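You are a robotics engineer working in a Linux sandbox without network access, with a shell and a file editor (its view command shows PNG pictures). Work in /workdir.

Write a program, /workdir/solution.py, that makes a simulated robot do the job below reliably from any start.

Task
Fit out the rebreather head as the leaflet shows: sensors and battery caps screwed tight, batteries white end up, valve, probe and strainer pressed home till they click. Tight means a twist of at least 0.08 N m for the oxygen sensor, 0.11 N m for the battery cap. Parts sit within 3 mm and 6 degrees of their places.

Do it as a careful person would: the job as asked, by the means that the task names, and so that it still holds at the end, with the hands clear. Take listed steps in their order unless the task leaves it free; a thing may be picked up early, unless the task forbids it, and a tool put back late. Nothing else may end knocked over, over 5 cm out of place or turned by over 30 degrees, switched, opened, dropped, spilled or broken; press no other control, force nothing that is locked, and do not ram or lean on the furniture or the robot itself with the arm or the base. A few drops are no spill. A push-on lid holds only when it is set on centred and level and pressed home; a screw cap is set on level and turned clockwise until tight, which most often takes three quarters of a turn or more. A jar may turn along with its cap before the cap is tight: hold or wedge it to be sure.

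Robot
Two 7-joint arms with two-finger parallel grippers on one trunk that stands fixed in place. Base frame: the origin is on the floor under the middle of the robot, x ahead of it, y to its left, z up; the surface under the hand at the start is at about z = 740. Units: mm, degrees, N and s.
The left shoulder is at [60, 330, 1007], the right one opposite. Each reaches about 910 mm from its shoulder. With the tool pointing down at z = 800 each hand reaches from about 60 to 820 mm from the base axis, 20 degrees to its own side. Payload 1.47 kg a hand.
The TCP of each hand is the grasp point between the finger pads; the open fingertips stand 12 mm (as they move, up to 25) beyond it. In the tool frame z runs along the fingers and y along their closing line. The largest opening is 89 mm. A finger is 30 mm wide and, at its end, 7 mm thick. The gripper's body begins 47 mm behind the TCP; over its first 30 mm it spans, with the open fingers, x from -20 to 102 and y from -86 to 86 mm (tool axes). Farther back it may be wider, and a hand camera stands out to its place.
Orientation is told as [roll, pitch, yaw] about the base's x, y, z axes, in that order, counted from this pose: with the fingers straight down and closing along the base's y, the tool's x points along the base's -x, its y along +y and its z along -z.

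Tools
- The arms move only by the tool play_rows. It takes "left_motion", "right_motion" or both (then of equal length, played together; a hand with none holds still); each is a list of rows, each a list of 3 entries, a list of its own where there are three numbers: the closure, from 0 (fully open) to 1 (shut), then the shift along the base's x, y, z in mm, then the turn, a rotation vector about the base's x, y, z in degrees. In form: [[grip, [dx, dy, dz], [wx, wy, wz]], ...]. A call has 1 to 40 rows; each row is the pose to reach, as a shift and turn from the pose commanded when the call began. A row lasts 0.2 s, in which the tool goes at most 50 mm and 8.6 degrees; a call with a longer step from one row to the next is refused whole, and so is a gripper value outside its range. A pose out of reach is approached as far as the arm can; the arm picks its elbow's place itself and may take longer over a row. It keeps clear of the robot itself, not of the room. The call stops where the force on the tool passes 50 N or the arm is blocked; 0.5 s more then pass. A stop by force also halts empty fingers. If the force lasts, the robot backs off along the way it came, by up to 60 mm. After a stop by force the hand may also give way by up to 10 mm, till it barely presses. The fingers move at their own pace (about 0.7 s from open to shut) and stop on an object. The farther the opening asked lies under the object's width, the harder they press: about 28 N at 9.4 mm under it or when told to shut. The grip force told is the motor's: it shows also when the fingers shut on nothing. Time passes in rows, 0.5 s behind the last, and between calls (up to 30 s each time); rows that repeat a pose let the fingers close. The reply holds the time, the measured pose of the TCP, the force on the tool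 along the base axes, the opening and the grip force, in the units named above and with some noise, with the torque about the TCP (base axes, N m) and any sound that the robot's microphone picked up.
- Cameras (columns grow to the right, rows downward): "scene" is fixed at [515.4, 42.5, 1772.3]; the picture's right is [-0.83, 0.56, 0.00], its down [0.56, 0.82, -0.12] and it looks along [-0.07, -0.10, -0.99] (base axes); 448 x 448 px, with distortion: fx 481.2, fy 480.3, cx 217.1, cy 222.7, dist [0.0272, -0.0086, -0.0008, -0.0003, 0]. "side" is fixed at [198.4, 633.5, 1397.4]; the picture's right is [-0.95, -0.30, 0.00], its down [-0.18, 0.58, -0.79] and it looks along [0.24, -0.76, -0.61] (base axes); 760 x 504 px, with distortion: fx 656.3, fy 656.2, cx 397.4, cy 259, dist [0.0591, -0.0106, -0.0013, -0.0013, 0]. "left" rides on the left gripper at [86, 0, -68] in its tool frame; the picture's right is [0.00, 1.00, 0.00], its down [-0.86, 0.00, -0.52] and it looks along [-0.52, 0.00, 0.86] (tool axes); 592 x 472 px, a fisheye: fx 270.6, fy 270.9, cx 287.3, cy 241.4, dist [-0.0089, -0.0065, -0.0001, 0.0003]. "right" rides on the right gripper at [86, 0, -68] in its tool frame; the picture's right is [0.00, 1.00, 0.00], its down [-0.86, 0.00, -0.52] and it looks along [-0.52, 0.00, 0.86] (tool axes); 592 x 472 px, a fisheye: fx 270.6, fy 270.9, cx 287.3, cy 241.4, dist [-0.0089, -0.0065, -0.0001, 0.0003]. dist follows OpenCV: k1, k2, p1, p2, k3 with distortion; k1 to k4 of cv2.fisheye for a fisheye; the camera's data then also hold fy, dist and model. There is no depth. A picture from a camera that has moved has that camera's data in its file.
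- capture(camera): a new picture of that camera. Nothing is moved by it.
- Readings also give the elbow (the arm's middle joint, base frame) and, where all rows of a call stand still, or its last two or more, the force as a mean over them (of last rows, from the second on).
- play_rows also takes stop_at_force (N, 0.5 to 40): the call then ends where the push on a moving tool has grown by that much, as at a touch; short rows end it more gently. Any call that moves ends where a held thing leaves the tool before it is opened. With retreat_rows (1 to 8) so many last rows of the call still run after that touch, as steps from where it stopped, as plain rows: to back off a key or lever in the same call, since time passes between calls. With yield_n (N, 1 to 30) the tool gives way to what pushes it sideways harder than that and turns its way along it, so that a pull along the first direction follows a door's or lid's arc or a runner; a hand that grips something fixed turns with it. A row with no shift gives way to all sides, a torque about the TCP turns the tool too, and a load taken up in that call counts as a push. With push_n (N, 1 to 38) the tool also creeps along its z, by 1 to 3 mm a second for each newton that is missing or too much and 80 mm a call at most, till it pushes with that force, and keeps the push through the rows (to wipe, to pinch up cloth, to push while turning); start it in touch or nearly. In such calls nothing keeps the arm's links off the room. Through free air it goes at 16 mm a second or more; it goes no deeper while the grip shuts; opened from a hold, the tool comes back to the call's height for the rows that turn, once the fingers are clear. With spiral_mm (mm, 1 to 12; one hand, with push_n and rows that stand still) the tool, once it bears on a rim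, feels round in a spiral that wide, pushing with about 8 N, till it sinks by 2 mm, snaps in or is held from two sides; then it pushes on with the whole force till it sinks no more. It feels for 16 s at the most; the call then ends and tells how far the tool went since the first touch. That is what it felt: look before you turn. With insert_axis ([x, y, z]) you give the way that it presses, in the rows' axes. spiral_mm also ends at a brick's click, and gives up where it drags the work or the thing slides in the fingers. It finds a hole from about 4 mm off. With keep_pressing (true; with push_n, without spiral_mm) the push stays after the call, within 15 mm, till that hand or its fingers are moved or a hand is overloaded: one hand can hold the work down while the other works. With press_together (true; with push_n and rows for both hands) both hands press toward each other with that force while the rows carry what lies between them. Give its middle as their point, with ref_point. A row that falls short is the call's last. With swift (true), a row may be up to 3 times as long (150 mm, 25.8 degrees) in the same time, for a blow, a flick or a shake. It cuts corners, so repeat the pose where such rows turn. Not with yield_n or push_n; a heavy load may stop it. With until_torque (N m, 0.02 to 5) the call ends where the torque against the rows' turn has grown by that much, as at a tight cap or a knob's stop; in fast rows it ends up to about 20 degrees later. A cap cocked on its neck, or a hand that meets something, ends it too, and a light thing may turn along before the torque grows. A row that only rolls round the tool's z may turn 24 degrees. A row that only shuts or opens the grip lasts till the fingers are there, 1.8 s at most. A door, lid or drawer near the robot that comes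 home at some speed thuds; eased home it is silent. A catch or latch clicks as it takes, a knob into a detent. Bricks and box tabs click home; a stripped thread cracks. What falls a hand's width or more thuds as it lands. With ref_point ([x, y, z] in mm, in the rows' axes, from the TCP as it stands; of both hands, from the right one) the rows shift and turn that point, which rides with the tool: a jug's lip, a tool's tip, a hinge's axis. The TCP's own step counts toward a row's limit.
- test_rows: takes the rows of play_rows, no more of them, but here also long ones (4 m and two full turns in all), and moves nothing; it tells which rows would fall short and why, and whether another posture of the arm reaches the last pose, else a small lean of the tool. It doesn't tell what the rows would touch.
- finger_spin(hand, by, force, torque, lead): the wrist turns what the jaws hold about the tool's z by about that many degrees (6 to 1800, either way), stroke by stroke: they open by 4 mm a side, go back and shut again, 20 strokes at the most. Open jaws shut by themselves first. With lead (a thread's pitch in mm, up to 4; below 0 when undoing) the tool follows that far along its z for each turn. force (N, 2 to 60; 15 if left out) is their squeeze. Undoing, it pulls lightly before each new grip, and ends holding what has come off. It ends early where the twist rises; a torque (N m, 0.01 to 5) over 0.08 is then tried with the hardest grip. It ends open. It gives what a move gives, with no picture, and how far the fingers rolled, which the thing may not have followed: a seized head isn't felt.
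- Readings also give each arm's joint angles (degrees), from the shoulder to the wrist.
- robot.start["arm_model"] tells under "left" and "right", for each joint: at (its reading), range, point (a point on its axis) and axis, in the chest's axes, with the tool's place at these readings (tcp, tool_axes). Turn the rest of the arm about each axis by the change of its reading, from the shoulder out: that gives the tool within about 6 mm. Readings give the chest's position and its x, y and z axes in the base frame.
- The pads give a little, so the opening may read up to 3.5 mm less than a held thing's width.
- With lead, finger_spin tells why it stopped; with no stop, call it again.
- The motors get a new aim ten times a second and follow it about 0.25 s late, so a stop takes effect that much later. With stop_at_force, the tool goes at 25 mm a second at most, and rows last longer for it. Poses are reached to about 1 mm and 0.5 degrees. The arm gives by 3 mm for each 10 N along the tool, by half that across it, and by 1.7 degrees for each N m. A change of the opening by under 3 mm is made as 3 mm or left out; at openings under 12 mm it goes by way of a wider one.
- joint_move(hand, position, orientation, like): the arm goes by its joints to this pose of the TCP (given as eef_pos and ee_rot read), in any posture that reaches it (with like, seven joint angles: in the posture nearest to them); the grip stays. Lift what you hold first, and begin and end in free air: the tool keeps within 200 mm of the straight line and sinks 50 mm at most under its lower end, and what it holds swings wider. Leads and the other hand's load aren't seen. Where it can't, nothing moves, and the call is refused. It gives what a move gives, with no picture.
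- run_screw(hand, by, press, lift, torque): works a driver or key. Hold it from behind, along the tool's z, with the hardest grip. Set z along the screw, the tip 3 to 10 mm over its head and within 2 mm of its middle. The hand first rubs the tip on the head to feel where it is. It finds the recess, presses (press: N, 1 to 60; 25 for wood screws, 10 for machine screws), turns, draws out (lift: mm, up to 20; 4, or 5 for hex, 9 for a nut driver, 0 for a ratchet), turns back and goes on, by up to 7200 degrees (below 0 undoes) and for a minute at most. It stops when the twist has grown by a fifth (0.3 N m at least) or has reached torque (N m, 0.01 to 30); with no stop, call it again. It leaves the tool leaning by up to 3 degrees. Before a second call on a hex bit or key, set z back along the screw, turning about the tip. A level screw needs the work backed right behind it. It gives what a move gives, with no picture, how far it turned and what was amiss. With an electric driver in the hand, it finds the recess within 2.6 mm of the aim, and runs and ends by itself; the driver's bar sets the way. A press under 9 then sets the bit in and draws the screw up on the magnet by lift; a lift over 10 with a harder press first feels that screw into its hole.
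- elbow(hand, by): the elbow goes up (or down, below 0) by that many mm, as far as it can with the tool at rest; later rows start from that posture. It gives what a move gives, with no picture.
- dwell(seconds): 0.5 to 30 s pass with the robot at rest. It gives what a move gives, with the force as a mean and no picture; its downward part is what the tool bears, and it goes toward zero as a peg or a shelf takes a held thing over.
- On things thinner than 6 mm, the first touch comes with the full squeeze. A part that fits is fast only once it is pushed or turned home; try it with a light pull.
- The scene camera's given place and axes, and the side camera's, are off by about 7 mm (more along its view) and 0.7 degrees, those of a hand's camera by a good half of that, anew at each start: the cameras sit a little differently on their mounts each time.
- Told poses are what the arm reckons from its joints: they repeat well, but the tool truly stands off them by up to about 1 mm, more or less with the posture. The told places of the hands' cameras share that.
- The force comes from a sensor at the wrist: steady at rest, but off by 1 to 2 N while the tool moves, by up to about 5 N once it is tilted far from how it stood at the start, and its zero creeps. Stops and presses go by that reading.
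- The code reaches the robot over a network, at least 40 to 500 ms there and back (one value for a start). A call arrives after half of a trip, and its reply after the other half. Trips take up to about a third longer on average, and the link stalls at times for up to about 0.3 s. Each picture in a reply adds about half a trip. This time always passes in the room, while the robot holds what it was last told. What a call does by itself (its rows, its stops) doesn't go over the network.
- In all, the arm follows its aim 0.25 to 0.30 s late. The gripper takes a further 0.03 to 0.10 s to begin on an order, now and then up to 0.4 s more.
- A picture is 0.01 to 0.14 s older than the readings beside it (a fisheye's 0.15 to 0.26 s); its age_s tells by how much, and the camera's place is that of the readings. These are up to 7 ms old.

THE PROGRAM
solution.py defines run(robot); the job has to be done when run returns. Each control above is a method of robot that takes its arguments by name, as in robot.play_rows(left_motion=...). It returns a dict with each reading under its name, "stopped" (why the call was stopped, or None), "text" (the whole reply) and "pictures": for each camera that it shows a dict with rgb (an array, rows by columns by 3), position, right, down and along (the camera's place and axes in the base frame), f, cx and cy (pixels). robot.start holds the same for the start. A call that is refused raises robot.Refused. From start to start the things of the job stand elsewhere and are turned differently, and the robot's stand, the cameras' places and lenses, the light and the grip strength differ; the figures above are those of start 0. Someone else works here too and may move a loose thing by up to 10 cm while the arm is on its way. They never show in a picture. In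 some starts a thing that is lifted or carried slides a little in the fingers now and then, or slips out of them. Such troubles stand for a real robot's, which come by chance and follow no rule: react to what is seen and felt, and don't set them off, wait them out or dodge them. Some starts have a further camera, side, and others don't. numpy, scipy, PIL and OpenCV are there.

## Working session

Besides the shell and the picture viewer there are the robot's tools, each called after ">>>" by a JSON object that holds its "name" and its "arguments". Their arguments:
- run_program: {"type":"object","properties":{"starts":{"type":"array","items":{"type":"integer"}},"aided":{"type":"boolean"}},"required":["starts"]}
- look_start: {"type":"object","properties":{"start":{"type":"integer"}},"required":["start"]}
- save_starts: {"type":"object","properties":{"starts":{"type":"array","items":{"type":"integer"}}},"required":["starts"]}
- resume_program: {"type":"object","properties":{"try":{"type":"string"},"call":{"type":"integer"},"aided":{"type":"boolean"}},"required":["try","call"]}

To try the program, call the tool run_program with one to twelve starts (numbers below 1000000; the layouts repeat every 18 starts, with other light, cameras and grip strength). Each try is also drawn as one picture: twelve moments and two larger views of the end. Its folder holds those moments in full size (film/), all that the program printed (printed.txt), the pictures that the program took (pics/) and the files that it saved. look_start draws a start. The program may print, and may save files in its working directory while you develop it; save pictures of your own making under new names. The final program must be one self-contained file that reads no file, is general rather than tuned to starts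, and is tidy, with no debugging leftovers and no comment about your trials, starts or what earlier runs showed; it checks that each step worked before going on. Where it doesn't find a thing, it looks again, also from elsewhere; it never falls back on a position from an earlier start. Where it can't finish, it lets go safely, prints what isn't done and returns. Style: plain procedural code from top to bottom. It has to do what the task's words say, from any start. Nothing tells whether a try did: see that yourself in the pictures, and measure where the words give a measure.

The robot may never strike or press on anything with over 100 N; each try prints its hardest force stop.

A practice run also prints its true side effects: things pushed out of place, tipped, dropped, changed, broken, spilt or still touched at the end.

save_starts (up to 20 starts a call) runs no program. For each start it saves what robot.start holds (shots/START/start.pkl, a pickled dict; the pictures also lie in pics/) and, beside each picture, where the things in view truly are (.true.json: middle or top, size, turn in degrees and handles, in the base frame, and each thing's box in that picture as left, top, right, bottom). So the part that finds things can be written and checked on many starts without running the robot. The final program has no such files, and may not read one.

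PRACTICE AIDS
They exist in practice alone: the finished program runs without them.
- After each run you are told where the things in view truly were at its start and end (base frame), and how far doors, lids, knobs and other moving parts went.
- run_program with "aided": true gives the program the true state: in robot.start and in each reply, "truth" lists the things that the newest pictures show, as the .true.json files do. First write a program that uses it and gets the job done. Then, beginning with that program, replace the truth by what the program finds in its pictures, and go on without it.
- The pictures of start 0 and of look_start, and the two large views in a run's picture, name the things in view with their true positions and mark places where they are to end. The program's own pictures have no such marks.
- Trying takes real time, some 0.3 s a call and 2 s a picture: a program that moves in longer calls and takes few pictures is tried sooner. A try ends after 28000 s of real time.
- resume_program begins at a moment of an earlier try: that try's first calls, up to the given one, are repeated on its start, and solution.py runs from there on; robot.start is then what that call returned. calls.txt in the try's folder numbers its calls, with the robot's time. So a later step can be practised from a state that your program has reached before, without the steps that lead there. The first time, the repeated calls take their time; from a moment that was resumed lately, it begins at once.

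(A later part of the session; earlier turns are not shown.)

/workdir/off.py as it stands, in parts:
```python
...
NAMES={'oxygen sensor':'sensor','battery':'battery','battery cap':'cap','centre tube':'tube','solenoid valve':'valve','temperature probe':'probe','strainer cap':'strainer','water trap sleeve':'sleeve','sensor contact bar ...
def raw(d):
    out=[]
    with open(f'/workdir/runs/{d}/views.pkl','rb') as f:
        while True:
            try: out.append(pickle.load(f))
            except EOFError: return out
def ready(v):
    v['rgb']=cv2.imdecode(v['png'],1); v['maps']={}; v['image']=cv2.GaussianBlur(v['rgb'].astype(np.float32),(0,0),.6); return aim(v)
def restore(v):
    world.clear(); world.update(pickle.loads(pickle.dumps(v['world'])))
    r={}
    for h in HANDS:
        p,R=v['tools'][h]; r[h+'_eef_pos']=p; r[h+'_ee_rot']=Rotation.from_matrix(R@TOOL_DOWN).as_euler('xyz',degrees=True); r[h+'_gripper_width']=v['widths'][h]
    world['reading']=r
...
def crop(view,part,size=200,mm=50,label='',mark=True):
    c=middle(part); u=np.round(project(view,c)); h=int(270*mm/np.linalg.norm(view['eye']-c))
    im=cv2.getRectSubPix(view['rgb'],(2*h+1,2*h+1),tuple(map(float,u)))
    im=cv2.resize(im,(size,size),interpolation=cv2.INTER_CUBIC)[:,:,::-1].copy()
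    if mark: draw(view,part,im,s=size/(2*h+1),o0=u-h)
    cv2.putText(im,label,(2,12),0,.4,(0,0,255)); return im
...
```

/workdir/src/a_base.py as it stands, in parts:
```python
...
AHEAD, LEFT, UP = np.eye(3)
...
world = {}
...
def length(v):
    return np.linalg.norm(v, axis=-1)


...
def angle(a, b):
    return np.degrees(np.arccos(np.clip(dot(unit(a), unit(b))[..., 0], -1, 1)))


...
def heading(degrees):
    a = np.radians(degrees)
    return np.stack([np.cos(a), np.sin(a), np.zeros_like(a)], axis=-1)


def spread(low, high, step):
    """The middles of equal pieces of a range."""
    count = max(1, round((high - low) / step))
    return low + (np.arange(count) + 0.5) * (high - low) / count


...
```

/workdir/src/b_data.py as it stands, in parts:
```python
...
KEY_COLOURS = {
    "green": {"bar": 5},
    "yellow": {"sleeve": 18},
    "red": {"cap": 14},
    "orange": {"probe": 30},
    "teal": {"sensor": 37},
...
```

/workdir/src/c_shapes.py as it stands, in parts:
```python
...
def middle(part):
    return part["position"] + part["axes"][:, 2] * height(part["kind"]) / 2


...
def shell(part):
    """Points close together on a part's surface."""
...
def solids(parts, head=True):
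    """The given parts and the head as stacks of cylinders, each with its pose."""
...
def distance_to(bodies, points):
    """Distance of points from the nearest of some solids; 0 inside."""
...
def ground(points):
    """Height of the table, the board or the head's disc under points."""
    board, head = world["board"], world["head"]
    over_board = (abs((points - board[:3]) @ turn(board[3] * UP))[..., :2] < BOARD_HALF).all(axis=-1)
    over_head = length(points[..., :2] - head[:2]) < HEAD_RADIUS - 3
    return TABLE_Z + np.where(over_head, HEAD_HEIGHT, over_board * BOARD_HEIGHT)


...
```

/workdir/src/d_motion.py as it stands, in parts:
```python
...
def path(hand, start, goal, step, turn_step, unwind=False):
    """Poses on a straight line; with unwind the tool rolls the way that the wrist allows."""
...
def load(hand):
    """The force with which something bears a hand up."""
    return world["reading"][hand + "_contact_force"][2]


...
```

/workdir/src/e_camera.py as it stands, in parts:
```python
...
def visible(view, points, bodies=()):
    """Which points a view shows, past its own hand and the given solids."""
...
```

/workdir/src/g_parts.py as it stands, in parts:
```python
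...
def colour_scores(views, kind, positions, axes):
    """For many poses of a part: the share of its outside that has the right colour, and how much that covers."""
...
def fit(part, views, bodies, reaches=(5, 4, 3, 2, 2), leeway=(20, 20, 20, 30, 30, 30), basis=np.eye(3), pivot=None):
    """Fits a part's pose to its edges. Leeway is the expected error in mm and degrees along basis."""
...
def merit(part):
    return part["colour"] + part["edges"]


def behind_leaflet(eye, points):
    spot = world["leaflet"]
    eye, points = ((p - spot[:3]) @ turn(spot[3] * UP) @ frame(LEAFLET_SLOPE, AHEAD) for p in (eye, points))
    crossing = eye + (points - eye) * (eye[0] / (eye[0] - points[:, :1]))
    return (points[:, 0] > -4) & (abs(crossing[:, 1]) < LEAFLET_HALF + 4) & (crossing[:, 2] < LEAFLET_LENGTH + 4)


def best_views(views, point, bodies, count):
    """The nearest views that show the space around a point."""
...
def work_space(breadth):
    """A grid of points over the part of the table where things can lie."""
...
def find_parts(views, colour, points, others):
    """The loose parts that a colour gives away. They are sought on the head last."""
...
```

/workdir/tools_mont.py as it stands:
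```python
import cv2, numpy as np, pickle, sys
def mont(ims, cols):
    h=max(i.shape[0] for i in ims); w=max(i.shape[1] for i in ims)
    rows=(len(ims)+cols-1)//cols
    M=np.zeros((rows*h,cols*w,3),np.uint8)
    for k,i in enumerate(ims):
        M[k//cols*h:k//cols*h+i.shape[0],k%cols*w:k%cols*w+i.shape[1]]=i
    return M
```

```bash
cd /workdir && cat src/j_tasks.py; cat devwrap.py; cat off.py
```

```text
# The job


def make_way(hand):
    """Takes the other hand out of this one's way."""
    if not arrived(other(hand), rest_pose(other(hand))):
        travel({other(hand): rest_pose(other(hand))})


def close_on(hand, hold, pose):
    """Feels its way to a pose and shuts the fingers on a part."""
    start = tool(hand)
    stopped = move(hand, *pose, step=5, rest=1, stop_at_force=5)
    if not (stopped and length(tool(hand)[0] - pose[0]) > 2.5):
        opening = width(hand)
        set_opening(hand, 0)
        if -4.2 < width(hand) - hold["width"] < 2.5:
            world["held"][hand] = in_frame(in_base(hold, *pose), *tool(hand))
            world["held"][hand]["position"][1] = hold["position"][1]
            return
        set_opening(hand, opening)
    world["failed"].append((hand, *pose))
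    move(hand, *start)
    raise Setback(f"the {hand} hand missed the {hold['kind']}")


def release(hand, gap=RELEASE_GAP):
    set_opening(hand, world["held"].pop(hand)["width"] + gap)


def pick(hand, part, holds):
    """Takes a part up, unless a close look shows that none of the holds will do."""
    make_way(hand)
    _, hold, pose, gap = best_grasp(hand, part, holds)
    set_opening(hand, hold["width"] + gap, wait=False)
    inspect(hand, part, pose)
    _, hold, pose, gap = best_grasp(hand, part, holds)
    if hold is None:
        return False
    set_opening(hand, hold["width"] + gap, wait=False)
    travel({hand: backed_off(pose, APPROACH)})
    close_on(hand, hold, pose)
    world["loose"] = [p for p in world["loose"] if p is not part]
    lift = UP if part["axes"][2, 2] > 0.7 else -pose[1][:, 2]
    shift_by(hand, 25 * lift, step=12)
    return True


def hand_over(giver, taken):
    """Passes a part from a side hold to the other hand, which takes it by the top."""
    taker = other(giver)
    giving, taking, spin = meeting(giver, taken)
    set_opening(taker, taken["width"] + TAKING_GAP, wait=False)
    travel({giver: giving})
    travel({taker: backed_off(taking, APPROACH + 15)})
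    follow_side_hold(giver, [look(hand) for hand in HANDS])
    hold, pose = deepest_taking(world["held"][giver], taken, spin)
    if hold is None:
        raise Setback(f"the {taken['kind']} lies badly in the {giver} hand")
    position, axes = tool(giver)
    taking = position + axes @ pose[0], axes @ pose[1]
    move(taker, *backed_off(taking, 30))
    close_on(taker, hold, taking)
    release(giver, TAKING_GAP)
    move(giver, *backed_off(tool(giver), 60))
    return taker


def put_down(hand):
    """Sets a held part down on a free spot."""
    make_way(hand)
    pose = parking(hand)
    travel({hand: (pose[0] + 20 * UP, pose[1])})
    move(hand, pose[0] - 13 * UP, step=4, stop_at_force=3)
    world["loose"].append(dict(in_base(world["held"][hand], *tool(hand)), parked=True))
    release(hand)
    move(hand, *backed_off(tool(hand), APPROACH))


def rearrange(kind):
    """Takes a part that cannot be had as it lies, or else its neighbour, to a free spot."""
    wanted = [part for part in world["loose"] if part["kind"] == kind]
    if not wanted:
        raise Setback(f"no {kind} is to be seen")
    gaps = [min(distance_to(solids([part], head=False), middle(w)) for w in wanted) for part in world["loose"]]
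    gaps = np.add(gaps, [60 * ("parked" in part) for part in world["loose"]])
    for part in [world["loose"][i] for i in np.argsort(gaps) if gaps[i] < 70]:
        holds = carrying_holds(part["kind"])
        cost, hand = min((best_grasp(hand, part, holds)[0], hand) for hand in HANDS)
        if cost < np.inf:
            return pick(hand, part, holds) and put_down(hand)
    raise Setback(f"the {kind} is out of reach")


def fetch(place):
    """Brings a part for a place into a hand that can set it in; returns that hand."""
    for _ in range(5):
        cost, *way = plan(place)
        if cost == np.inf:
            rearrange(PLACES[place][0])
            continue
        part, hand, holds, taken = way
        if pick(hand, part, holds):
            return hand_over(hand, taken) if taken else hand
    raise Setback(f"no {PLACES[place][0]} can be taken")


def foot_level(hand):
    return in_base(world["held"][hand], *tool(hand))["position"][2] - world["head"][2]


def pose_over(hand, place, level):
    """The pose nearest to the present one that has the held part upright over its place."""
    hold, target, axes = world["held"][hand], at_place(place, level), tool(hand)[1]
    if hold["kind"] == "bar":
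        return tool_pose(target, hold)
    axes = turn(swing(axes @ hold["axes"][:, 2], UP)) @ axes
    return target["position"] - axes @ hold["position"], axes


def line_up(hand, place):
    """Looks at the head and at the held part, and brings the part just over its socket."""
    for level in (PLACES[place][2] + 14, PLACES[place][2] + 5):
        view = look(hand)
        track_head(view)
        follow_top_hold(view)
        move(hand, *pose_over(hand, place, level), step=12, rest=3)


def feel_for_hole(hand, place):
    """From a touch on the rim, searches for the hole; or, if the touch came at the wrong height, corrects the hold."""
    hold, excess = world["held"][hand], foot_level(hand) - PLACES[place][2]
    if abs(excess) < 2.7:
        zero = load(hand)
        stay(hand, 2, push_n=8, spiral_mm=3, insert_axis=[0, 0, -1])
        shift_by(hand, ARM_GIVE * (load(hand) - zero) * UP, rest=2)
    elif abs(excess) < 8:
        sight = hold["position"] - world["mount"][hand][0]
        hold["position"] = hold["position"] - excess * sight / (sight @ hold["axes"][:, 2])


def set_in(hand, place):
    """Lowers the held part into its socket and pushes it to its seat."""
    kind, _, rim, seat, _ = PLACES[place]
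    make_way(hand)
    cost, _, pose, _ = best_placing(hand, place, dict(world["held"][hand], cost=0))
    if cost == np.inf:
        raise Setback(f"the {kind} cannot be set in as it is held")
    travel({hand: hover(hand, pose[0] + (rim - seat + 25) * UP, pose[1])})
    inside = rim - min(0.5 * (rim - seat), 4)
    for _ in range(4):
        line_up(hand, place)
        spot, axes = pose_over(hand, place, seat - 8)
        move(hand, spot, axes, step=2.5, stop_at_force=4)
        if foot_level(hand) > seat + 2:
            press(hand, spot, 10 if kind in PRESSES else 5, foot_level(hand) - seat)
        if foot_level(hand) > inside:
            feel_for_hole(hand, place)
        if seat - 4 < foot_level(hand) < inside:
            if not clicked() and (kind in PRESSES or foot_level(hand) > seat + 2):
                press(hand, spot, 24 if kind in PRESSES else 8, foot_level(hand) - seat + 3)
            if foot_level(hand) < seat + (8 if kind in PRESSES else 4):
                world["fitted"][place] = seat
                return
        shift_by(hand, (rim + 20 - foot_level(hand)) * UP, step=12, rest=3)
    raise Setback(f"the {kind} did not go into its socket")


def let_go(hand):
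    release(hand)
    shift_by(hand, 30 * UP, step=15, rest=3)


def upright_holds(kind):
    """Holds along a part's axis; one that leans a little reaches farther."""
    return [dict(hold, cost=10 * hold["cost"]) for hold in top_holds(kind, (0, 1, -1, 2, -2))]


def screw_tight(hand, place):
    """Takes a part that is set in along its axis and turns it until it is tight."""
    kind, home = PLACES[place][0], PLACES[place][4]
    part = at_place(place, world["fitted"][place])
    options = {h: cheapest(h, part, upright_holds(kind), obstacles(middle(part), part), (12,), 10) for h in HANDS}
    hand = min(HANDS, key=lambda h: options[h][0] - 2 * (h == hand))
    cost, hold, pose, gap = options[hand]
    if cost == np.inf:
        raise Setback(f"no hand reaches the {kind} from above")
    make_way(hand)
    set_opening(hand, hold["width"] + gap, wait=False)
    travel({hand: eased(hand, *backed_off(pose, 30), limit=648)})
    track_head(look(hand))
    position = pose[0] + at_place(place, world["fitted"][place])["position"] - part["position"]
    if move(hand, position, pose[1], step=5, rest=1, stop_at_force=5):
        shift_by(hand, 30 * UP)
        raise Setback(f"the {kind} is not where it was set in")
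    for _ in range(4):
        reply = send("finger_spin", hand=hand, by=1800, torque=TORQUES[kind], lead=THREAD_LEAD)
        if reply["stopped"]:
            break
    set_opening(hand, hold["width"] + gap, wait=False)
    move(hand, *eased(hand, *backed_off(tool(hand), 30), limit=648), step=15, rest=3)
    if "torque asked for" not in (reply["stopped"] or ""):
        raise Setback(f"the {kind} did not come tight")
    world["fitted"][place] = home
    return hand


def press_home(hand, place):
    """Presses a part that is set in with the tips of the shut fingers until it clicks."""
    kind = PLACES[place][0]
    part = at_place(place, PLACES[place][4])
    pushers = [axial_hold(kind, pitch, height(kind), 0, abs(pitch) / 5) for pitch in (0, 5, -5, 10, -10)]
    pushers = [dict(p, width=0, position=p["position"] + (fingertip(0) - fingertip(p["width"]) + 8) * UP) for p in pushers]
    options = {h: cheapest(h, part, pushers, obstacles(middle(part)), (0,), 15) for h in HANDS}
    hand = min(HANDS, key=lambda h: options[h][0] - 2 * (h == hand))
    cost, _, pose, _ = options[hand]
    if cost == np.inf:
        raise Setback(f"no hand reaches the {kind} from above")
    make_way(hand)
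    travel({hand: (pose[0] + 15 * UP, pose[1])})
    track_head(look(hand))
    set_opening(hand, 0)
    position = pose[0] + at_place(place, PLACES[place][4])["position"] - part["position"]
    move(hand, position + 8 * UP, pose[1])
    move(hand, position - 5 * UP, step=2.5, stop_at_force=3)
    at_its_stop = press(hand, position, 34, 12) > 34 and abs(tool(hand)[0][2] - position[2] + 8) < 1.6
    move(hand, position + 12 * UP, pose[1])
    set_opening(hand, 50, wait=False)
    move(hand, position + 20 * UP, rest=3)
    if not (clicked() or at_its_stop):
        raise Setback(f"the {kind} did not click")
    return hand


def fill(place):
    """Sets a part into its place unless it is there, makes it fast, and sees that it is right."""
    kind, hand = PLACES[place][0], None
    if place not in world["fitted"]:
        hand = fetch(place)
        set_in(hand, place)
        let_go(hand)
    if kind in TORQUES:
        hand = screw_tight(hand, place)
    if kind in PRESSES and not clicked():
        hand = press_home(hand, place)
    if hand:
        view = look(hand)
        track_head(view)
        if not seen_in_place(place, [view]):
            raise Setback(f"the {kind} is not seen in its place")


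def free_hands():
    for hand in list(world["held"]):
        put_down(hand)


def persist(place):
    """Fills a place, with a fresh look at the table after each setback; returns whether it is done."""
    world["sounds"].clear()
    for attempt in range(ATTEMPTS):
        try:
            if attempt:
                free_hands()
                survey(place)
            fill(place)
            return True
        except Setback as setback:
            print(f"{place}: {setback}")
    return False


def begin(robot):
    start = robot.start
    world.update(robot=robot, reading=start, sounds=[], loose=[], failed=[], fitted={}, held={})
    world.update(grip={}, commanded={}, shoulder={}, mount={}, calibration={}, gain={})
    for hand in HANDS:
        picture, (position, axes) = start["pictures"][hand], tool(hand)
        camera = np.column_stack([picture[name] for name in ("right", "down", "along")])
        world["mount"][hand] = (picture["position"] - position) @ axes, axes.T @ camera
        world["shoulder"][hand] = np.add(start["chest position"], start["arm_model"][hand]["point"][0])
        world["calibration"][hand], world["grip"][hand] = np.zeros(6), 0.0


def run(robot):
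    begin(robot)
    to_do = list(PLACES)
    try:
        get_bearings()
        while to_do and persist(to_do[0]):
            done = to_do.pop(0)
            if "pop" in world["sounds"]:
                to_do[:0] = [place for place in PRESSES if place in world["fitted"] and place != done]
        free_hands()
        for hand in HANDS:
            travel({hand: rest_pose(hand)})
    except Setback as setback:
        print(setback)
    print("Not done: " + ", ".join(to_do) if to_do else "The head is fitted out.")
# ---- development wrapper ----
import os, pickle, time, traceback
np.set_printoptions(suppress=True, precision=1, linewidth=200)
_LOG = open("log.txt", "w"); _VIEWS = []; _STACK = []
_START = int(os.path.basename(os.getcwd()).split("start")[-1]) if "start" in os.path.basename(os.getcwd()) else -1
_NAMES={'oxygen sensor':'sensor','battery':'battery','battery cap':'cap','centre tube':'tube','solenoid valve':'valve','temperature probe':'probe','strainer cap':'strainer','water trap sleeve':'sleeve','sensor contact bar':'bar','rebreather head':'head'}
_TRUTH = [[]]
def log(*a): print("%6.1f" % world["reading"]["time"], " " * len(_STACK), *a, file=_LOG, flush=True)
def _things(T): return (T["things"] if isinstance(T, dict) else T) or []
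def _err(part):
    c = middle(part); ts = [t for t in _TRUTH[0] if _NAMES.get(t["name"]) == part["kind"]]
    if not ts: return "-"
    t = min(ts, key=lambda t: length(c - t["centre"]))
    return "err %s tilt %.1f/%s" % (c - t["centre"], angle(part["axes"][:, 2], UP), t["tilt"])
def _desc(p): return "%s c%s a%s e%.2f c%.2f %s" % (p["kind"], middle(p), np.round(p["axes"][:, 2], 2).tolist(), p.get("edges", -1), p.get("colour", -1), _err(p))
def _hold(h): return "hold p%s pitch %.1f roll %.1f e%.2f" % (h["position"], np.degrees(np.arctan2(h["axes"][0, 2], -h["axes"][2, 2])), np.degrees(np.arcsin(h["axes"][1, 2])), h.get("edges", -1))
_send = send
def send(control, **k):
    r = _send(control, **k)
    hands = [h for h in HANDS if h + "_motion" in k or k.get("hand") == h]
    opts = {a: b for a, b in k.items() if not a.endswith("motion") and a not in ("hand", "insert_axis")}
    extra = [l[:110] for l in r["text"].split("\n") if l and not l.startswith(("stopped", "left_", "right_", "time", "chest", "left joints", "right joints", "truth"))]
    for h in hands:
        log(".", control[:6], h[0], len(k.get(h + "_motion", [])), opts or "", r[h + "_eef_pos"], r[h + "_ee_rot"], "F", r[h + "_contact_force"], "w", r[h + "_gripper_width"],
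            ("J", [round(j) for j in r[h + "_joint angles"]], np.round(arm_strain(h, *tool(h)))) if k.get("swift") or control != "play_rows" else "",
            ("foot %.1f %s" % (foot_level(h), _off(h))) if h in world["held"] and not k.get("swift") else "", (r["stopped"] or "")[:90], extra or "")
    return r
def look(hand):
    reply = world["robot"].capture(camera=hand); listen(reply)
    view = make_view(hand, reply["pictures"][hand])
    if reply.get("truth"): _TRUTH[0] = _things(reply["truth"])
    keep = {k: v for k, v in view.items() if k not in ("image", "maps", "rgb")}
    keep.update(png=cv2.imencode(".png", view["rgb"])[1], truth=_TRUTH[0], stack=list(_STACK), time=world["reading"]["time"], tools={h: tool(h) for h in HANDS}, widths={h: width(h) for h in HANDS},
        world=pickle.loads(pickle.dumps({k: v for k, v in world.items() if k not in ("robot", "reading")})))
    _VIEWS.append(0); log("look", hand[0], "#%d" % (len(_VIEWS) - 1))
    with open("views.pkl", "ab") as f: pickle.dump(keep, f)
    return view
def _wrap(name, after=None, quiet=False):
    f = globals()[name]
    def g(*a, **k):
        if not quiet: log(">", name, [x for x in a if isinstance(x, str)])
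        _STACK.append(name); t = time.process_time()
        try: r = f(*a, **k)
        except Setback as e:
            _STACK.pop(); log("!", name, e); raise
        _STACK.pop()
        if after: log("<", name, "cpu %.1f" % (time.process_time() - t), after(r, *a))
        return r
    globals()[name] = g
def _head():
    t = [t for t in _TRUTH[0] if t["name"] == "rebreather head"]
    return "head %s true %s" % (world["head"], (t[0]["centre"], t[0]["yaw"]) if t else "")
for _n in ("get_bearings", "survey", "pick", "hand_over", "put_down", "rearrange", "set_in", "screw_tight", "press_home", "fill", "reset_posture", "close_on"): _wrap(_n)
_wrap("find_sockets", lambda r, *a: (r, _head()), True)
_wrap("calibrate", lambda r, h, v: (round(r, 2), np.round(world["calibration"][h], 2).tolist(), _head()), True)
_wrap("find_board", lambda r, *a: world["board"], True)
_wrap("find_leaflet", lambda r, *a: world["leaflet"], True)
_wrap("find_loose_parts", lambda r, *a: "".join("\n            " + _desc(p) for p in world["loose"]), True)
_wrap("fit_head", lambda r, *a: (round(r, 2), _head()), True)
_wrap("inspect", lambda r, h, p, pose: _desc(p), True)
_wrap("follow_side_hold", lambda r, h, v: (_hold(world["held"][h]), _err(in_base(world["held"][h], *tool(h)))), True)
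_wrap("follow_top_hold", lambda r, v: (_hold(world["held"][v["hand"]]), _err(in_base(world["held"][v["hand"]], *v["tool"]))), True)
_wrap("feel_for_hole", lambda r, h, p: _hold(world["held"][h]), True)
def _off(h):
    p = in_base(world["held"][h], *tool(h))["position"]
    d = min((p - at_place(q, 0)["position"] for q in PLACES if PLACES[q][0] == world["held"][h]["kind"]), key=lambda d: length(d[:2]))
    return str((d * [1, 1, 0] @ tool(h)[1])[:2]) if length(d[:2]) < 12 else ""
_wrap("plan", lambda r, *a: (round(r[0], 1), (r[2], middle(r[1]), r[4] and _hold(r[4])) if len(r) > 1 else ""), True)
_wrap("seen_in_place", lambda r, *a: (a[0], r), True)
_close = close_on
def close_on(hand, hold, pose):
    log("grasp", _hold(hold), "lean %.0f" % angle(pose[1][:, 2], -UP)); return _close(hand, hold, pose)
_run = run
def run(robot):
    if robot.start.get("truth"): _TRUTH[0] = _things(robot.start["truth"])
    try: (globals().get("dev_run") or _run)(robot)
    except Exception:
        traceback.print_exc(file=_LOG); _LOG.flush(); print(traceback.format_exc()[-400:])
    log("END", world["fitted"], "rss", __import__("resource").getrusage(0).ru_maxrss // 1024)
import glob,pickle,sys,time,os
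sys.path.insert(0,'/workdir')
from tools_mont import mont
for f in sorted(glob.glob('/workdir/src/*.py')): exec(compile(open(f).read(),f,'exec'))
np.set_printoptions(suppress=True,precision=1,linewidth=180)
NAMES={'oxygen sensor':'sensor','battery':'battery','battery cap':'cap','centre tube':'tube','solenoid valve':'valve','temperature probe':'probe','strainer cap':'strainer','water trap sleeve':'sleeve','sensor contact bar':'bar'}
def raw(d):
    out=[]
    with open(f'/workdir/runs/{d}/views.pkl','rb') as f:
        while True:
            try: out.append(pickle.load(f))
            except EOFError: return out
def ready(v):
    v['rgb']=cv2.imdecode(v['png'],1); v['maps']={}; v['image']=cv2.GaussianBlur(v['rgb'].astype(np.float32),(0,0),.6); return aim(v)
def restore(v):
    world.clear(); world.update(pickle.loads(pickle.dumps(v['world'])))
    r={}
    for h in HANDS:
        p,R=v['tools'][h]; r[h+'_eef_pos']=p; r[h+'_ee_rot']=Rotation.from_matrix(R@TOOL_DOWN).as_euler('xyz',degrees=True); r[h+'_gripper_width']=v['widths'][h]
    world['reading']=r
def load(s):
    V=raw(f'{9 if s<9 else 10:03d}_start{s}'); restore(V[-1]); T={}
    for v in V:
        for t in v['truth']:
            if t['name'] in NAMES: T[t['name'],tuple(t['centre'])]=t
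    return [ready(v) for v in V],list(T.values())
def draw(view,part,im,col=(0,255,255),s=1,o0=(0,0)):
    for u in project(view,outline(part,view['eye'])[0])-o0: cv2.circle(im,(int((u[0]+.5)*s),int((u[1]+.5)*s)),0 if s<4 else 1,col,-1)
def crop(view,part,size=200,mm=50,label='',mark=True):
    c=middle(part); u=np.round(project(view,c)); h=int(270*mm/np.linalg.norm(view['eye']-c))
    im=cv2.getRectSubPix(view['rgb'],(2*h+1,2*h+1),tuple(map(float,u)))
    im=cv2.resize(im,(size,size),interpolation=cv2.INTER_CUBIC)[:,:,::-1].copy()
    if mark: draw(view,part,im,s=size/(2*h+1),o0=u-h)
    cv2.putText(im,label,(2,12),0,.4,(0,0,255)); return im
def from_truth(t,V):
    kind=NAMES[t['name']]; c=np.array(t['centre'])
    if kind=='bar': return dict(kind=kind,position=c-8*UP,axes=turn((t['yaw']+90)*UP))
    if t['tilt']<3: dirs=[UP]
    else: dirs=[heading(a)*np.sin(np.radians(t['tilt']))+UP*np.cos(np.radians(t['tilt'])) for a in ([t['yaw']+90,t['yaw']-90] if t['tilt']>45 else range(0,360,10))]
    A=frame(np.array(dirs),[.6,.7,.4]); P=c-A[...,2]*height(kind)/2
    vs=best_views(V,c,solids([]),4)
    ps=[fit(dict(kind=kind,position=P[i],axes=A[i]),vs,[],(2,),(.5,)*6) for i in range(len(A))]
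    i=int(np.argmax([merit(p) for p in ps])); return dict(kind=kind,position=P[i],axes=A[i])
```

```bash
cd /workdir && cat u33.py; echo -----; cat u34.py; echo -----; cat u30.py; echo ----; cat mt.py; echo ----; cat lg.sh; cat ed.py
```

```text
"""builds the set of tilted parts with their survey views"""
exec(open('/workdir/off.py').read())
cases=[]
for d in sorted(glob.glob('runs/01[467]_*')):
    d=os.path.basename(d)
    if d.endswith('53'): continue
    V=[]
    with open(f'/workdir/runs/{d}/views.pkl','rb') as f:
        try:
            for _ in range(18): V.append(pickle.load(f))
        except EOFError: continue
    restore(V[17]); T={(t['name'],tuple(np.round(np.array(t['centre'])/5))):t for v in V[:17] for t in v['truth'] if t['name'] in NAMES}
    vs=None
    for t in T.values():
        if abs((t['tilt']+45)%90-45)>10:
            vs=vs or [ready(v) for v in V[:17]]
            p=from_truth(t,vs); others=[q for q in world['loose'] if length(middle(q)-middle(p))>15]; B=solids(others); near=best_views(vs,middle(p),B,4)
            q=fit(p,near,B); sc=colour_scores(near[:3],p['kind'],q['position'][None],q['axes'][None])[1][0]
            s=shell(q); gap=(s[:,2]-ground(s)).min()
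            print(d,p['kind'],t['tilt'],'fit',middle(q)-t['centre'],'%.0f e%.2f c%.2f score %.2f gap %.1f'%(angle(q['axes'][:,2],UP),q['edges'],q['colour'],sc,gap))
            cases.append((d,q,others,[{k:x for k,x in v.items() if k not in('rgb','image','maps','world')} for v in near],V[17]['world']))
pickle.dump(cases,open('tilted.pkl','wb'))
-----
import os; os.environ['OMP_NUM_THREADS']=os.environ['OPENBLAS_NUM_THREADS']='1'
exec(open('/workdir/off.py').read())
from multiprocessing import Pool
if len(sys.argv)>1: exec(open(sys.argv[1]).read())
C=pickle.load(open('tilted.pkl','rb'))
def one(c):
    d,q,others,near,w=c; world.clear(); world.update(w); near=[ready(v) for v in near]; B=solids(others); kind=q['kind']
    level=[k[kind] for k in KEY_COLOURS.values() if kind in k][0]; r=np.random.default_rng(1); ok=0; t=time.time()
    for _ in range(8):
        seed=q['position']+q['axes'][:,2]*level+r.normal(size=3)*[5,5,3]+[0,0,10]
        p=best_fit(rough_poses(near[:3],kind,seed,level),near,B)
        ok+=plausible(p) and length(middle(p)-middle(q))<3 and angle(p['axes'][:,2],q['axes'][:,2])<7
    return '%s %s %d/8 %.1fs'%(d[4:],kind,ok,(time.time()-t)/8)
with Pool(2) as P: print('; '.join(P.map(one,C,1)))
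-----
"""regression of find_loose_parts on all recorded surveys"""
import os; os.environ['OMP_NUM_THREADS']=os.environ['OPENBLAS_NUM_THREADS']='1'
exec(open('/workdir/off.py').read())
from multiprocessing import Pool
def one(d):
    V=raw(d); out=''
    groups=[]; cur=[]
    for i,v in enumerate(V):
        if 'get_bearings' in v['stack'] or 'survey' in v['stack']: cur.append(i)
        elif cur: groups.append((cur,i)); cur=[]
    if cur: groups.append((cur[:10],cur[-1]))
    for g,i in groups[:3]:
        restore(V[i]); old=world['loose']; world['loose']=[]; world['held']={}
        vs=[ready(V[k]) for k in (g if g[0]==0 else g[:6])]; T=[t for k in g for t in V[k]['truth']]; t0=time.time()
        find_loose_parts(vs)
        miss=[k for k in GRIPS if missing(k)>0]
        if miss: find_loose_parts([ready(V[k]) for k in g[:10]] if g[0] else vs,850)
        bad=[]
        for p in world['loose']:
            ts=[t for t in T if NAMES.get(t['name'])==p['kind']]; t=min(ts,key=lambda t:length(middle(p)-t['centre']))
            e=length(middle(p)-t['centre'])
            if e>4 or abs(angle(p['axes'][:,2],UP)-t['tilt'])>10: bad.append((p['kind'],round(e,1),round(angle(p['axes'][:,2],UP)),t['tilt'],round(merit(p),2)))
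        out+='%s #%d n=%d %.0fs first-missing %s still %s bad %s\n'%(d,g[0],len(world['loose']),time.time()-t0,miss,[k for k in GRIPS if missing(k)>0],bad)
    return out
with Pool(2) as P:
    for x in P.imap(one,[os.path.basename(d) for d in sorted(glob.glob(sys.argv[1])) if not d.endswith('53')]): print(x.replace('np.float64',''),end='',flush=True)
----
"""mock test of the whole flow with stub vision and collision checks"""
import os; os.environ['OMP_NUM_THREADS']=os.environ['OPENBLAS_NUM_THREADS']='1'
exec(open('/workdir/off.py').read())
from mock import Mock
from multiprocessing import Pool
import traceback,io,contextlib
W=pickle.load(open('worlds.pkl','rb')); W.update(pickle.load(open('rworlds.pkl','rb')))
G=globals()
look=lambda hand:None
track_head=lambda v:None
follow_side_hold=lambda h,v:None
follow_top_hold=lambda v:None
fit=lambda p,*a,**k:dict(p,edges=1,colour=1)
rough_poses=lambda *a:[]
best_fit=lambda *a:None
open_end_down=lambda c,v:c
seen_in_place=lambda *a:True
clicked=lambda:True
survey=lambda p:None
ST={}
def stack(): return [f.name for f in traceback.extract_stack() if f.filename.startswith('/workdir/src')]
_close=close_on
def close_on(hand,hold,pose):
    ST['closing']=(hand,hold['width']); _close(hand,hold,pose); ST['closing']=None
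_set_in=set_in
def set_in(hand,place):
    ST['place']=place; _set_in(hand,place); ST['place']=None
def wrap(n):
    f=G[n]
    def g(*a):
        print(n,[x for x in a if isinstance(x,str)],end='; '); return f(*a)
    G[n]=g
for n in('rearrange','put_down','reset_posture'): wrap(n)
def hook(s,h,k):
    w=s.r[h+'_gripper_width']
    if h in world['held']: w=max(w,world['held'][h]['width'])
    if ST.get('closing') and ST['closing'][0]==h: w=max(w,ST['closing'][1])
    s.r[h+'_gripper_width']=w
    stop=False
    if k.get('stop_at_force') and h in world['held']:
        part=in_base(world['held'][h],s.P[h],s.R[h])
        d=(world['head'][2]+PLACES[ST['place']][3]-part['position'][2]) if ST.get('place') else 751-shell(part)[:,2].min()
        if d>0: s.P[h]=s.P[h]+d*UP; s.r['stopped']='force'; stop=True
    st=arm_strain(h,s.P[h],s.R[h])
    if st[0]>651 or abs(st[1])>170 or st[2]<20: ST['msgs'].setdefault(('reach',h,tuple(stack()[2:-2])),np.round(st).tolist())
    if (k.get('swift') or not k.get('stop_at_force')) and not k.get('push_n'):
        pts=obstacles(s.P[h],radius=260)
        c=clearance(pts,[(s.P[h],s.R[h])],w) if w>5 else 15
        if c<(4 if k.get('swift') else 1) and 'close_on' not in stack(): ST['msgs'].setdefault(('near',h,tuple(stack()[2:-2])),(round(c,1),s.P[h].round().tolist()))
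        o=other(h); c=clearance(placed(hand_shell(round(s.r[o+'_gripper_width'])),s.P[o],s.R[o]),[(s.P[h],s.R[h])],w)
        if c<(14 if k.get('swift') else 1): ST['msgs'].setdefault(('hands',h,tuple(stack()[2:-2])),(round(c,1),s.P[h].round().tolist()))
    return stop
def one(n):
    out=io.StringIO(); ST.clear(); ST['msgs']={}; t=time.time()
    with contextlib.redirect_stdout(out):
        r=Mock(n if n<100 else n%9); r.G=G; r.hook=hook; world.clear(); world.update(pickle.loads(pickle.dumps(W[n]))); world['robot']=r; world['commanded']={}; world['reading']=r.reply()
        try:
            for place in PLACES:
                try: fill(place)
                except Setback as e: print('SETBACK',place,e,end='; '); world['held'].clear(); world['fitted'][place]=PLACES[place][4]
            for hand in HANDS: travel({hand:rest_pose(hand)})
        except Exception: print(traceback.format_exc()[-700:])
    return '%d sim %.0f cpu %.0f: %s\n'%(n,r.r['time'],time.time()-t,out.getvalue())+''.join('     %s %s\n'%kv for kv in ST['msgs'].items())
with Pool(2) as P:
    for x in P.imap(one,eval(sys.argv[1])): print(x,end='',flush=True)
----
#!/bin/bash
# lg.sh run start from to : compact log between sim times
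awk -v a=$3 -v b=$4 '{t=$1+0} t>=a && t<=b && $1 ~ /^[0-9]/' runs/$1_start$2/log.txt | sed -E "s/np.float(64|32)//g; s/\('J'.*\]\)\)//; s/stopped in row ([0-9]+) \((left|right) hand\): the force on the tool changed.*/STOP\1/; s/ true \(.*//; s/cpu [0-9.]+//; s/play_r //; s/'//g; s/ +/ /g" | grep -v " look [lr] #X" | cut -c1-${5:-190}
def sub(f,a,b,new):
    s=open(f).read(); i=s.index(a); j=s.index(b,i) if b else len(s)
    open(f,'w').write(s[:i]+new+s[j:])
def rep(f,a,b):
    s=open(f).read(); assert s.count(a)==1,(f,a,s.count(a)); open(f,'w').write(s.replace(a,b))
A,B,C,D,E,F,G,H,I,J=['src/'+n+'.py' for n in 'a_base b_data c_shapes d_motion e_camera f_scene g_parts h_plan i_looking j_tasks'.split()]
```

```bash
cd /workdir && python3 - <<'P'
import json,glob
for s in range(18):
    f=glob.glob(f'shots/{s}/**/*scene*.true.json',recursive=True)[0]
    T=json.load(open(f)); T=T['things'] if isinstance(T,dict) else T
    out=[]
    for t in T:
        if 'tilt' in t and t['tilt']>3 and abs(t['tilt']-90)>3: out.append((t['name'],t['tilt'],t.get('centre'),t['yaw']))
    print(s,out)
P
```

```text
0 []
1 [('centre tube', 96, [673.0, 375.0, 758.0], -178.0), ('strainer cap', 19, [407.0, -268.0, 754.0], 126.0)]
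2 [('centre tube', 96, [819.0, 112.0, 758.0], -92.0), ('strainer cap', 32, [459.0, -350.0, 757.0], -32.0)]
3 []
4 []
5 [('strainer cap', 20, [750.0, -363.0, 754.0], -127.0)]
6 [('centre tube', 96, [726.0, 237.0, 758.0], 160.0)]
7 []
8 []
9 [('oxygen sensor', 68, [450.0, 141.0, 760.0], 165.0), ('strainer cap', 33, [459.0, 25.0, 757.0], 69.0)]
10 []
11 [('centre tube', 96, [638.0, 380.0, 758.0], 158.0), ('oxygen sensor', 94, [501.0, 326.0, 755.0], 19.0)]
12 []
13 [('strainer cap', 29, [653.0, -232.0, 757.0], 35.0)]
14 []
15 [('oxygen sensor', 94, [433.0, 173.0, 766.0], -67.0)]
16 [('centre tube', 96, [665.0, 273.0, 758.0], 167.0), ('water trap sleeve', 17, [481.0, 217.0, 765.0], 64.0), ('oxygen sensor', 118, [401.0, 31.0, 759.0], 159.0)]
17 [('oxygen sensor', 116, [499.0, 64.0, 759.0], 156.0)]
```

```bash
cd /workdir && cat > u35.py <<'P'
"""tilted sensors: recorded poses vs. new search"""
exec(open('/workdir/off.py').read())
ims=[]
for d in ('016_start34','017_start35','017_start27','017_start45'):
    V=raw(d)
    i=[k for k,v in enumerate(V) if 'get_bearings' not in v['stack']][0]
    restore(V[i]); L=world['loose']
    T={(t['name'],tuple(np.round(np.array(t['centre'])/5))):t for v in V[:i] for t in v['truth'] if t['name']=='oxygen sensor'}
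    vs=[ready(v) for v in V[:i]]
    for t in T.values():
        if abs((t['tilt']+45)%90-45)>10:
            p=min(L,key=lambda p:length(middle(p)-t['centre']))
            print(d,t['centre'],t['tilt'],t['yaw'],p['kind'],middle(p),angle(p['axes'][:,2],UP),p['edges'],p['colour'])
            others=[q for q in L if q is not p]; B=solids(others); near=best_views(vs,middle(p),B,4)
            ims+=[crop(v,p,220,45,d[4:]) for v in near]
            s=shell(p); print(' gap',(s[:,2]-ground(s)).min(), 'score',colour_scores(near[:3],'sensor',p['position'][None],p['axes'][None]))
cv2.imwrite('v/a.png',np.vstack([np.hstack(ims[i:i+4]) for i in range(0,len(ims),4)]))
P
python3 u35.py
```

```text
016_start34 [401.0, 31.0, 759.0] 118 159.0 sensor [401.1  32.6 761. ] 117.89030682492432 0.76716363 0.598861483926572
 gap 1.1463760834097911 score (array([0.6]), array([0.1]))
017_start35 [499.0, 64.0, 759.0] 116 156.0 sensor [498.5  64.3 757.1] 105.2152263064208 0.5732599 0.5966368248295788
 gap -3.7303990328081227 score (array([0.6]), array([0.2]))
017_start27 [450.0, 141.0, 760.0] 68 165.0 sensor [449.5 141.1 760. ] 68.91520085905975 0.8419043 0.7477572002688858
 gap 0.0 score (array([0.7]), array([0.7]))
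017_start45 [450.0, 141.0, 760.0] 68 165.0 sensor [449.4 140.7 759.9] 69.02062969133937 0.82033116 0.7334488694265698
 gap 0.0 score (array([0.7]), array([0.6]))
```

View /workdir/v/a.png

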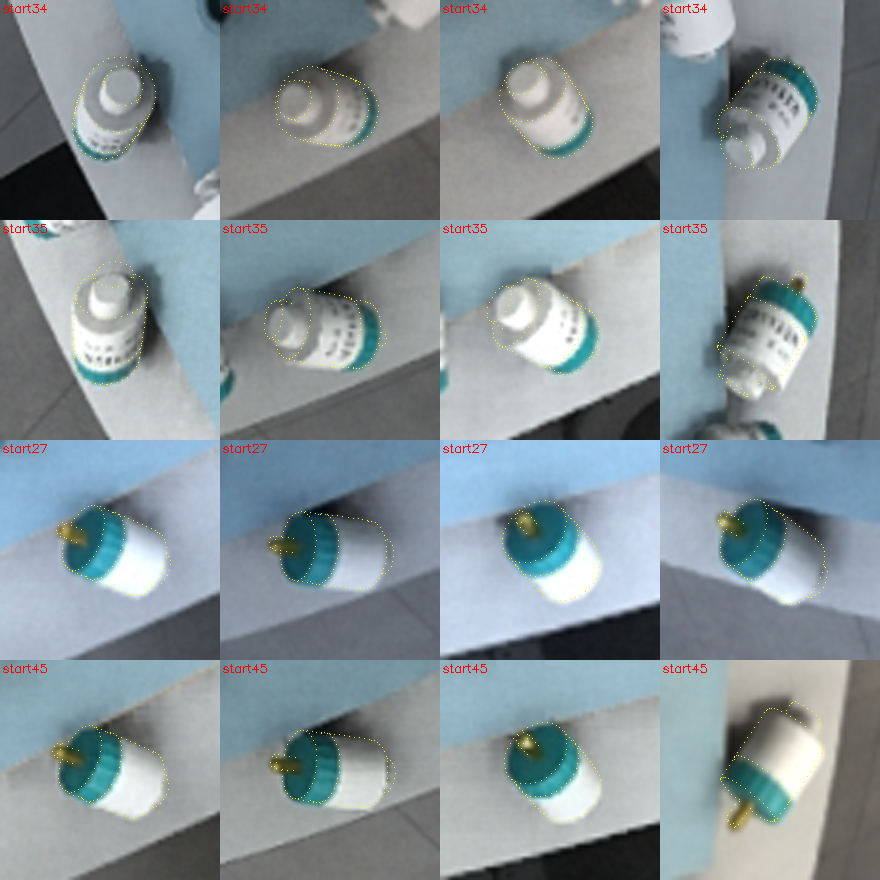

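```bash
cd /workdir && ls runs | tr '\n' ' ' && cat > u36.py <<'P'
"""tilted parts: full search for one missing part, with jitter of the grid"""
import os; os.environ['OMP_NUM_THREADS']=os.environ['OPENBLAS_NUM_THREADS']='1'
exec(open('/workdir/off.py').read())
from multiprocessing import Pool
for f in sys.argv[1:]: exec(open(f).read())
def one(d):
    V=[]
    with open(f'/workdir/runs/{d}/views.pkl','rb') as f:
        try:
            while not V or 'get_bearings' in V[-1]['stack']: V.append(pickle.load(f))
        except EOFError: return ''
    restore(V[-1]); V=V[:-1]; T={(t['name'],tuple(np.round(np.array(t['centre'])/5))):t for v in V for t in v['truth'] if t['name'] in NAMES}
    L=world['loose']; out=''; vs=None
    for t in T.values():
        if abs((t['tilt']+45)%90-45)>10:
            vs=vs or [ready(v) for v in V]; kind=NAMES[t['name']]; colour=[c for c in KEY_COLOURS if kind in KEY_COLOURS[c]][0]
            world['loose']=[q for q in L if length(middle(q)-t['centre'])>15]; res=''; t0=time.time()
            pts=work_space(480); pts=pts[length((pts-t['centre'])[:,:2])<70]
            for k,use in enumerate((vs,vs,vs,vs[-6:],vs[-6:])):
                r=np.random.default_rng(k)
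                f=find_parts(use,colour,pts+r.normal(size=3)*[2,2,1],world['loose'])
                f=[p for p in f if length(middle(p)-t['centre'])<8]
                res+=' -    ' if not f else ' %s%.2f'%('+' if length(middle(f[0])-t['centre'])<3.5 and abs(angle(f[0]['axes'][:,2],UP)-t['tilt'])<6 else '~',merit(f[0]))
            out+='%s %-8s %3d %s  %.1fs\n'%(d,kind,t['tilt'],res,(time.time()-t0)/5)
    return out
ds=[os.path.basename(d) for d in sorted(glob.glob('runs/01[14567]_*')) if not d.endswith('53') and int(d.split('start')[1])%18 in (1,2,5,9,13,16,17) and os.path.exists(d+'/views.pkl')]
with Pool(2) as P:
    for x in P.imap(one,ds): print(x,end='',flush=True)
P
time python3 u36.py
```

```text
002_start9 003_start0 004_start0 004_start1 005_start0 005_start11 005_start13 005_start16 005_start17 005_start2 005_start3 005_start5 005_start9 006_start0 006_start18 006_start36 006_start54 007_start108 007_start126 007_start7 007_start72 007_start90 008_start0 008_start5 009_start0 009_start1 009_start2 009_start3 009_start4 009_start5 009_start6 009_start7 009_start8 010_start10 010_start11 010_start12 010_start13 010_start14 010_start15 010_start16 010_start17 010_start9 011_start0 011_start1 011_start10 011_start14 011_start17 011_start3 011_start5 011_start7 011_start9 012_start0 013_start0 014_start20 014_start21 014_start22 014_start23 014_start24 014_start26 014_start28 014_start29 014_start30 014_start31 014_start33 014_start34 015_start21 016_start21 016_start22 016_start23 016_start24 016_start26 016_start28 016_start30 016_start33 016_start34 017_start144 017_start19 017_start25 017_start27 017_start32 017_start35 017_start37 017_start39 017_start43 017_start45 017_start50 017_start53 011_start1 strainer  19  +1.95 +1.94 +1.94 +1.87 +1.88  1.4s
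011_start17 sensor   116  +1.40 +1.41 +1.32 +1.43 +1.44  2.8s
011_start5 strainer  20  +1.92 +1.92 +1.92 +1.91 +1.90  1.2s
011_start9 sensor    68  +1.55 +1.55 +1.55 +1.39 +1.41  2.0s
011_start9 strainer  33  +1.73 +1.77 +1.78 +1.82 +1.85  1.3s
014_start20 strainer  32  +1.84 +1.74 +1.71 +1.82 +1.82  1.2s
014_start31 strainer  29  +1.84 +1.83 +1.85 +1.92 +1.92  1.1s
016_start23 strainer  20  +1.92 +1.92 +1.91 +1.90 +1.90  1.0s
016_start34 sleeve    17  +1.88 +1.89 +1.89 +1.86 +1.89  3.6s
016_start34 sensor   118  -     +1.33 +1.34 +1.41 +1.42  1.8s
017_start19 strainer  19  +1.94 +1.94 +1.94 +1.82 +1.83  1.2s
017_start27 sensor    68  +1.59 +1.61 +1.59 +1.49 +1.49  1.9s
017_start27 strainer  33  +1.90 +1.87 +1.89 ~1.72 +1.87  1.2s
017_start35 sensor   116  +1.37 +1.48 ~1.22 +1.50 +1.50  2.5s
017_start37 strainer  19  +1.94 +1.93 +1.93 +1.87 +1.88  1.4s
017_start45 sensor    68  +1.58 +1.58 +1.57 +1.50 +1.50  2.5s
017_start45 strainer  33  +1.89 +1.90 +1.90 +1.90 ~1.72  1.5s
real	1m26.320s
user	2m28.003s
sys	0m3.850s
```

```bash
cd /workdir && cat > p1.py <<'P'
def best_views(views, point, bodies, count):
    """Near views that show the space around a point from different sides."""
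    around = point + np.vstack([np.zeros(3), 14 * heading(spread(0, 360, 60))]) + 8 * UP
    around = around[distance_to(bodies, around) > 0]
    wide = point + 36 * heading(spread(0, 360, 45))
    good, chosen = [], []
    for view in views:
        if visible(view, wide).all() and not behind_leaflet(view["eye"], point[None]).any():
            if visible(view, around, bodies).sum() > 0.7 * len(around):
                good.append(view)
    sights = np.reshape([view["eye"] - point for view in good], (-1, 3))
    costs = length(sights)
    for _ in range(min(count, len(good))):
        best = costs.argmin()
        chosen.append(good[best])
        costs += 5 * np.maximum(30 - angle(sights, sights[best]), 0)
        costs[best] = np.inf
    return chosen
P
time python3 u36.py p1.py
```

```text
011_start1 strainer  19  +1.92 +1.93 +1.93 +1.87 +1.88  1.4s
011_start17 sensor   116  +1.45 +1.44 ~1.22 +1.43 +1.44  2.8s
011_start5 strainer  20  +1.85 +1.85 +1.85 +1.91 +1.90  1.3s
011_start9 sensor    68  +1.52 +1.52 +1.53 +1.39 +1.41  2.1s
011_start9 strainer  33  ~1.70 ~1.70 +1.87 +1.82 +1.85  1.5s
014_start20 strainer  32  +1.84 +1.85 +1.70 +1.82 +1.82  1.4s
014_start31 strainer  29  +1.81 +1.80 +1.78 +1.92 +1.92  1.2s
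016_start23 strainer  20  +1.88 +1.89 +1.91 +1.90 +1.90  1.2s
016_start34 sleeve    17  +1.85 +1.83 +1.85 +1.86 +1.89  3.5s
016_start34 sensor   118  +1.35 +1.36 +1.35 +1.41 +1.42  1.6s
017_start19 strainer  19  +1.93 +1.93 ~1.62 +1.82 +1.83  1.5s
017_start27 sensor    68  +1.60 +1.59 +1.58 +1.49 +1.49  2.2s
017_start27 strainer  33  ~1.72 +1.88 +1.87 ~1.72 +1.87  1.4s
017_start35 sensor   116  ~1.23 +1.49 +1.49 +1.50 +1.50  2.5s
017_start37 strainer  19  +1.85 +1.86 +1.85 +1.87 +1.88  1.4s
017_start45 sensor    68  +1.55 +1.56 +1.56 +1.50 +1.50  2.1s
017_start45 strainer  33  ~1.72 +1.90 +1.89 +1.90 ~1.72  1.1s
real	1m23.847s
user	2m30.661s
sys	0m2.455s
```

```bash
cd /workdir && cat > p2.py <<'P'
def best_fit(guesses, views, bodies):
    """The best of some guesses at a part after fitting; it may leave its resting pose if that fits better."""
    fits = [fit(part, views, bodies, (4, 3, 2), (4, 4, 2, 3, 3, 10)) for part in guesses]
    for count in (2, 1, 1):
        fits = sorted(fits, key=lambda part: merit(part) - 0.08 * (part["axes"][2, 2] < -0.7), reverse=True)[:count]
        fits += [fit(part, views, bodies, (5, 4, 3, 2, 2)) for part in fits]
    return max(fits, key=lambda part: merit(part) - 0.08 * (part["axes"][2, 2] < -0.7), default=None)
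P
time python3 u36.py p1.py p2.py
```

```text
011_start1 strainer  19  +1.93 +1.93 +1.93 +1.87 +1.88  1.4s
011_start17 sensor   116  +1.45 +1.45 +1.46 +1.42 +1.44  3.5s
011_start5 strainer  20  +1.85 +1.86 +1.85 +1.91 +1.91  1.4s
011_start9 sensor    68  +1.52 +1.52 +1.53 +1.39 +1.41  2.3s
011_start9 strainer  33  +1.85 +1.85 +1.87 +1.85 +1.85  1.5s
014_start20 strainer  32  +1.85 +1.86 +1.85 +1.85 +1.84  1.3s
014_start31 strainer  29  +1.81 +1.80 +1.78 +1.92 +1.92  1.2s
016_start23 strainer  20  +1.87 +1.90 +1.91 +1.90 +1.91  1.3s
016_start34 sleeve    17  +1.85 +1.84 +1.85 +1.86 +1.89  4.2s
016_start34 sensor   118  +1.37 +1.37 +1.36 +1.41 +1.42  2.2s
017_start19 strainer  19  +1.93 +1.92 ~1.64 +1.82 +1.82  1.7s
017_start27 sensor    68  +1.59 +1.59 +1.58 +1.49 +1.49  2.6s
017_start27 strainer  33  ~1.72 +1.92 ~1.73 +1.86 +1.88  1.8s
017_start35 sensor   116  +1.48 +1.49 +1.48 +1.51 +1.50  3.1s
017_start37 strainer  19  +1.86 +1.86 +1.85 +1.87 +1.88  1.7s
017_start45 sensor    68  +1.55 +1.55 +1.56 +1.50 +1.52  2.2s
017_start45 strainer  33  +1.90 +1.89 +1.89 +1.91 +1.89  1.3s
real	1m36.313s
user	2m54.457s
sys	0m2.486s
```

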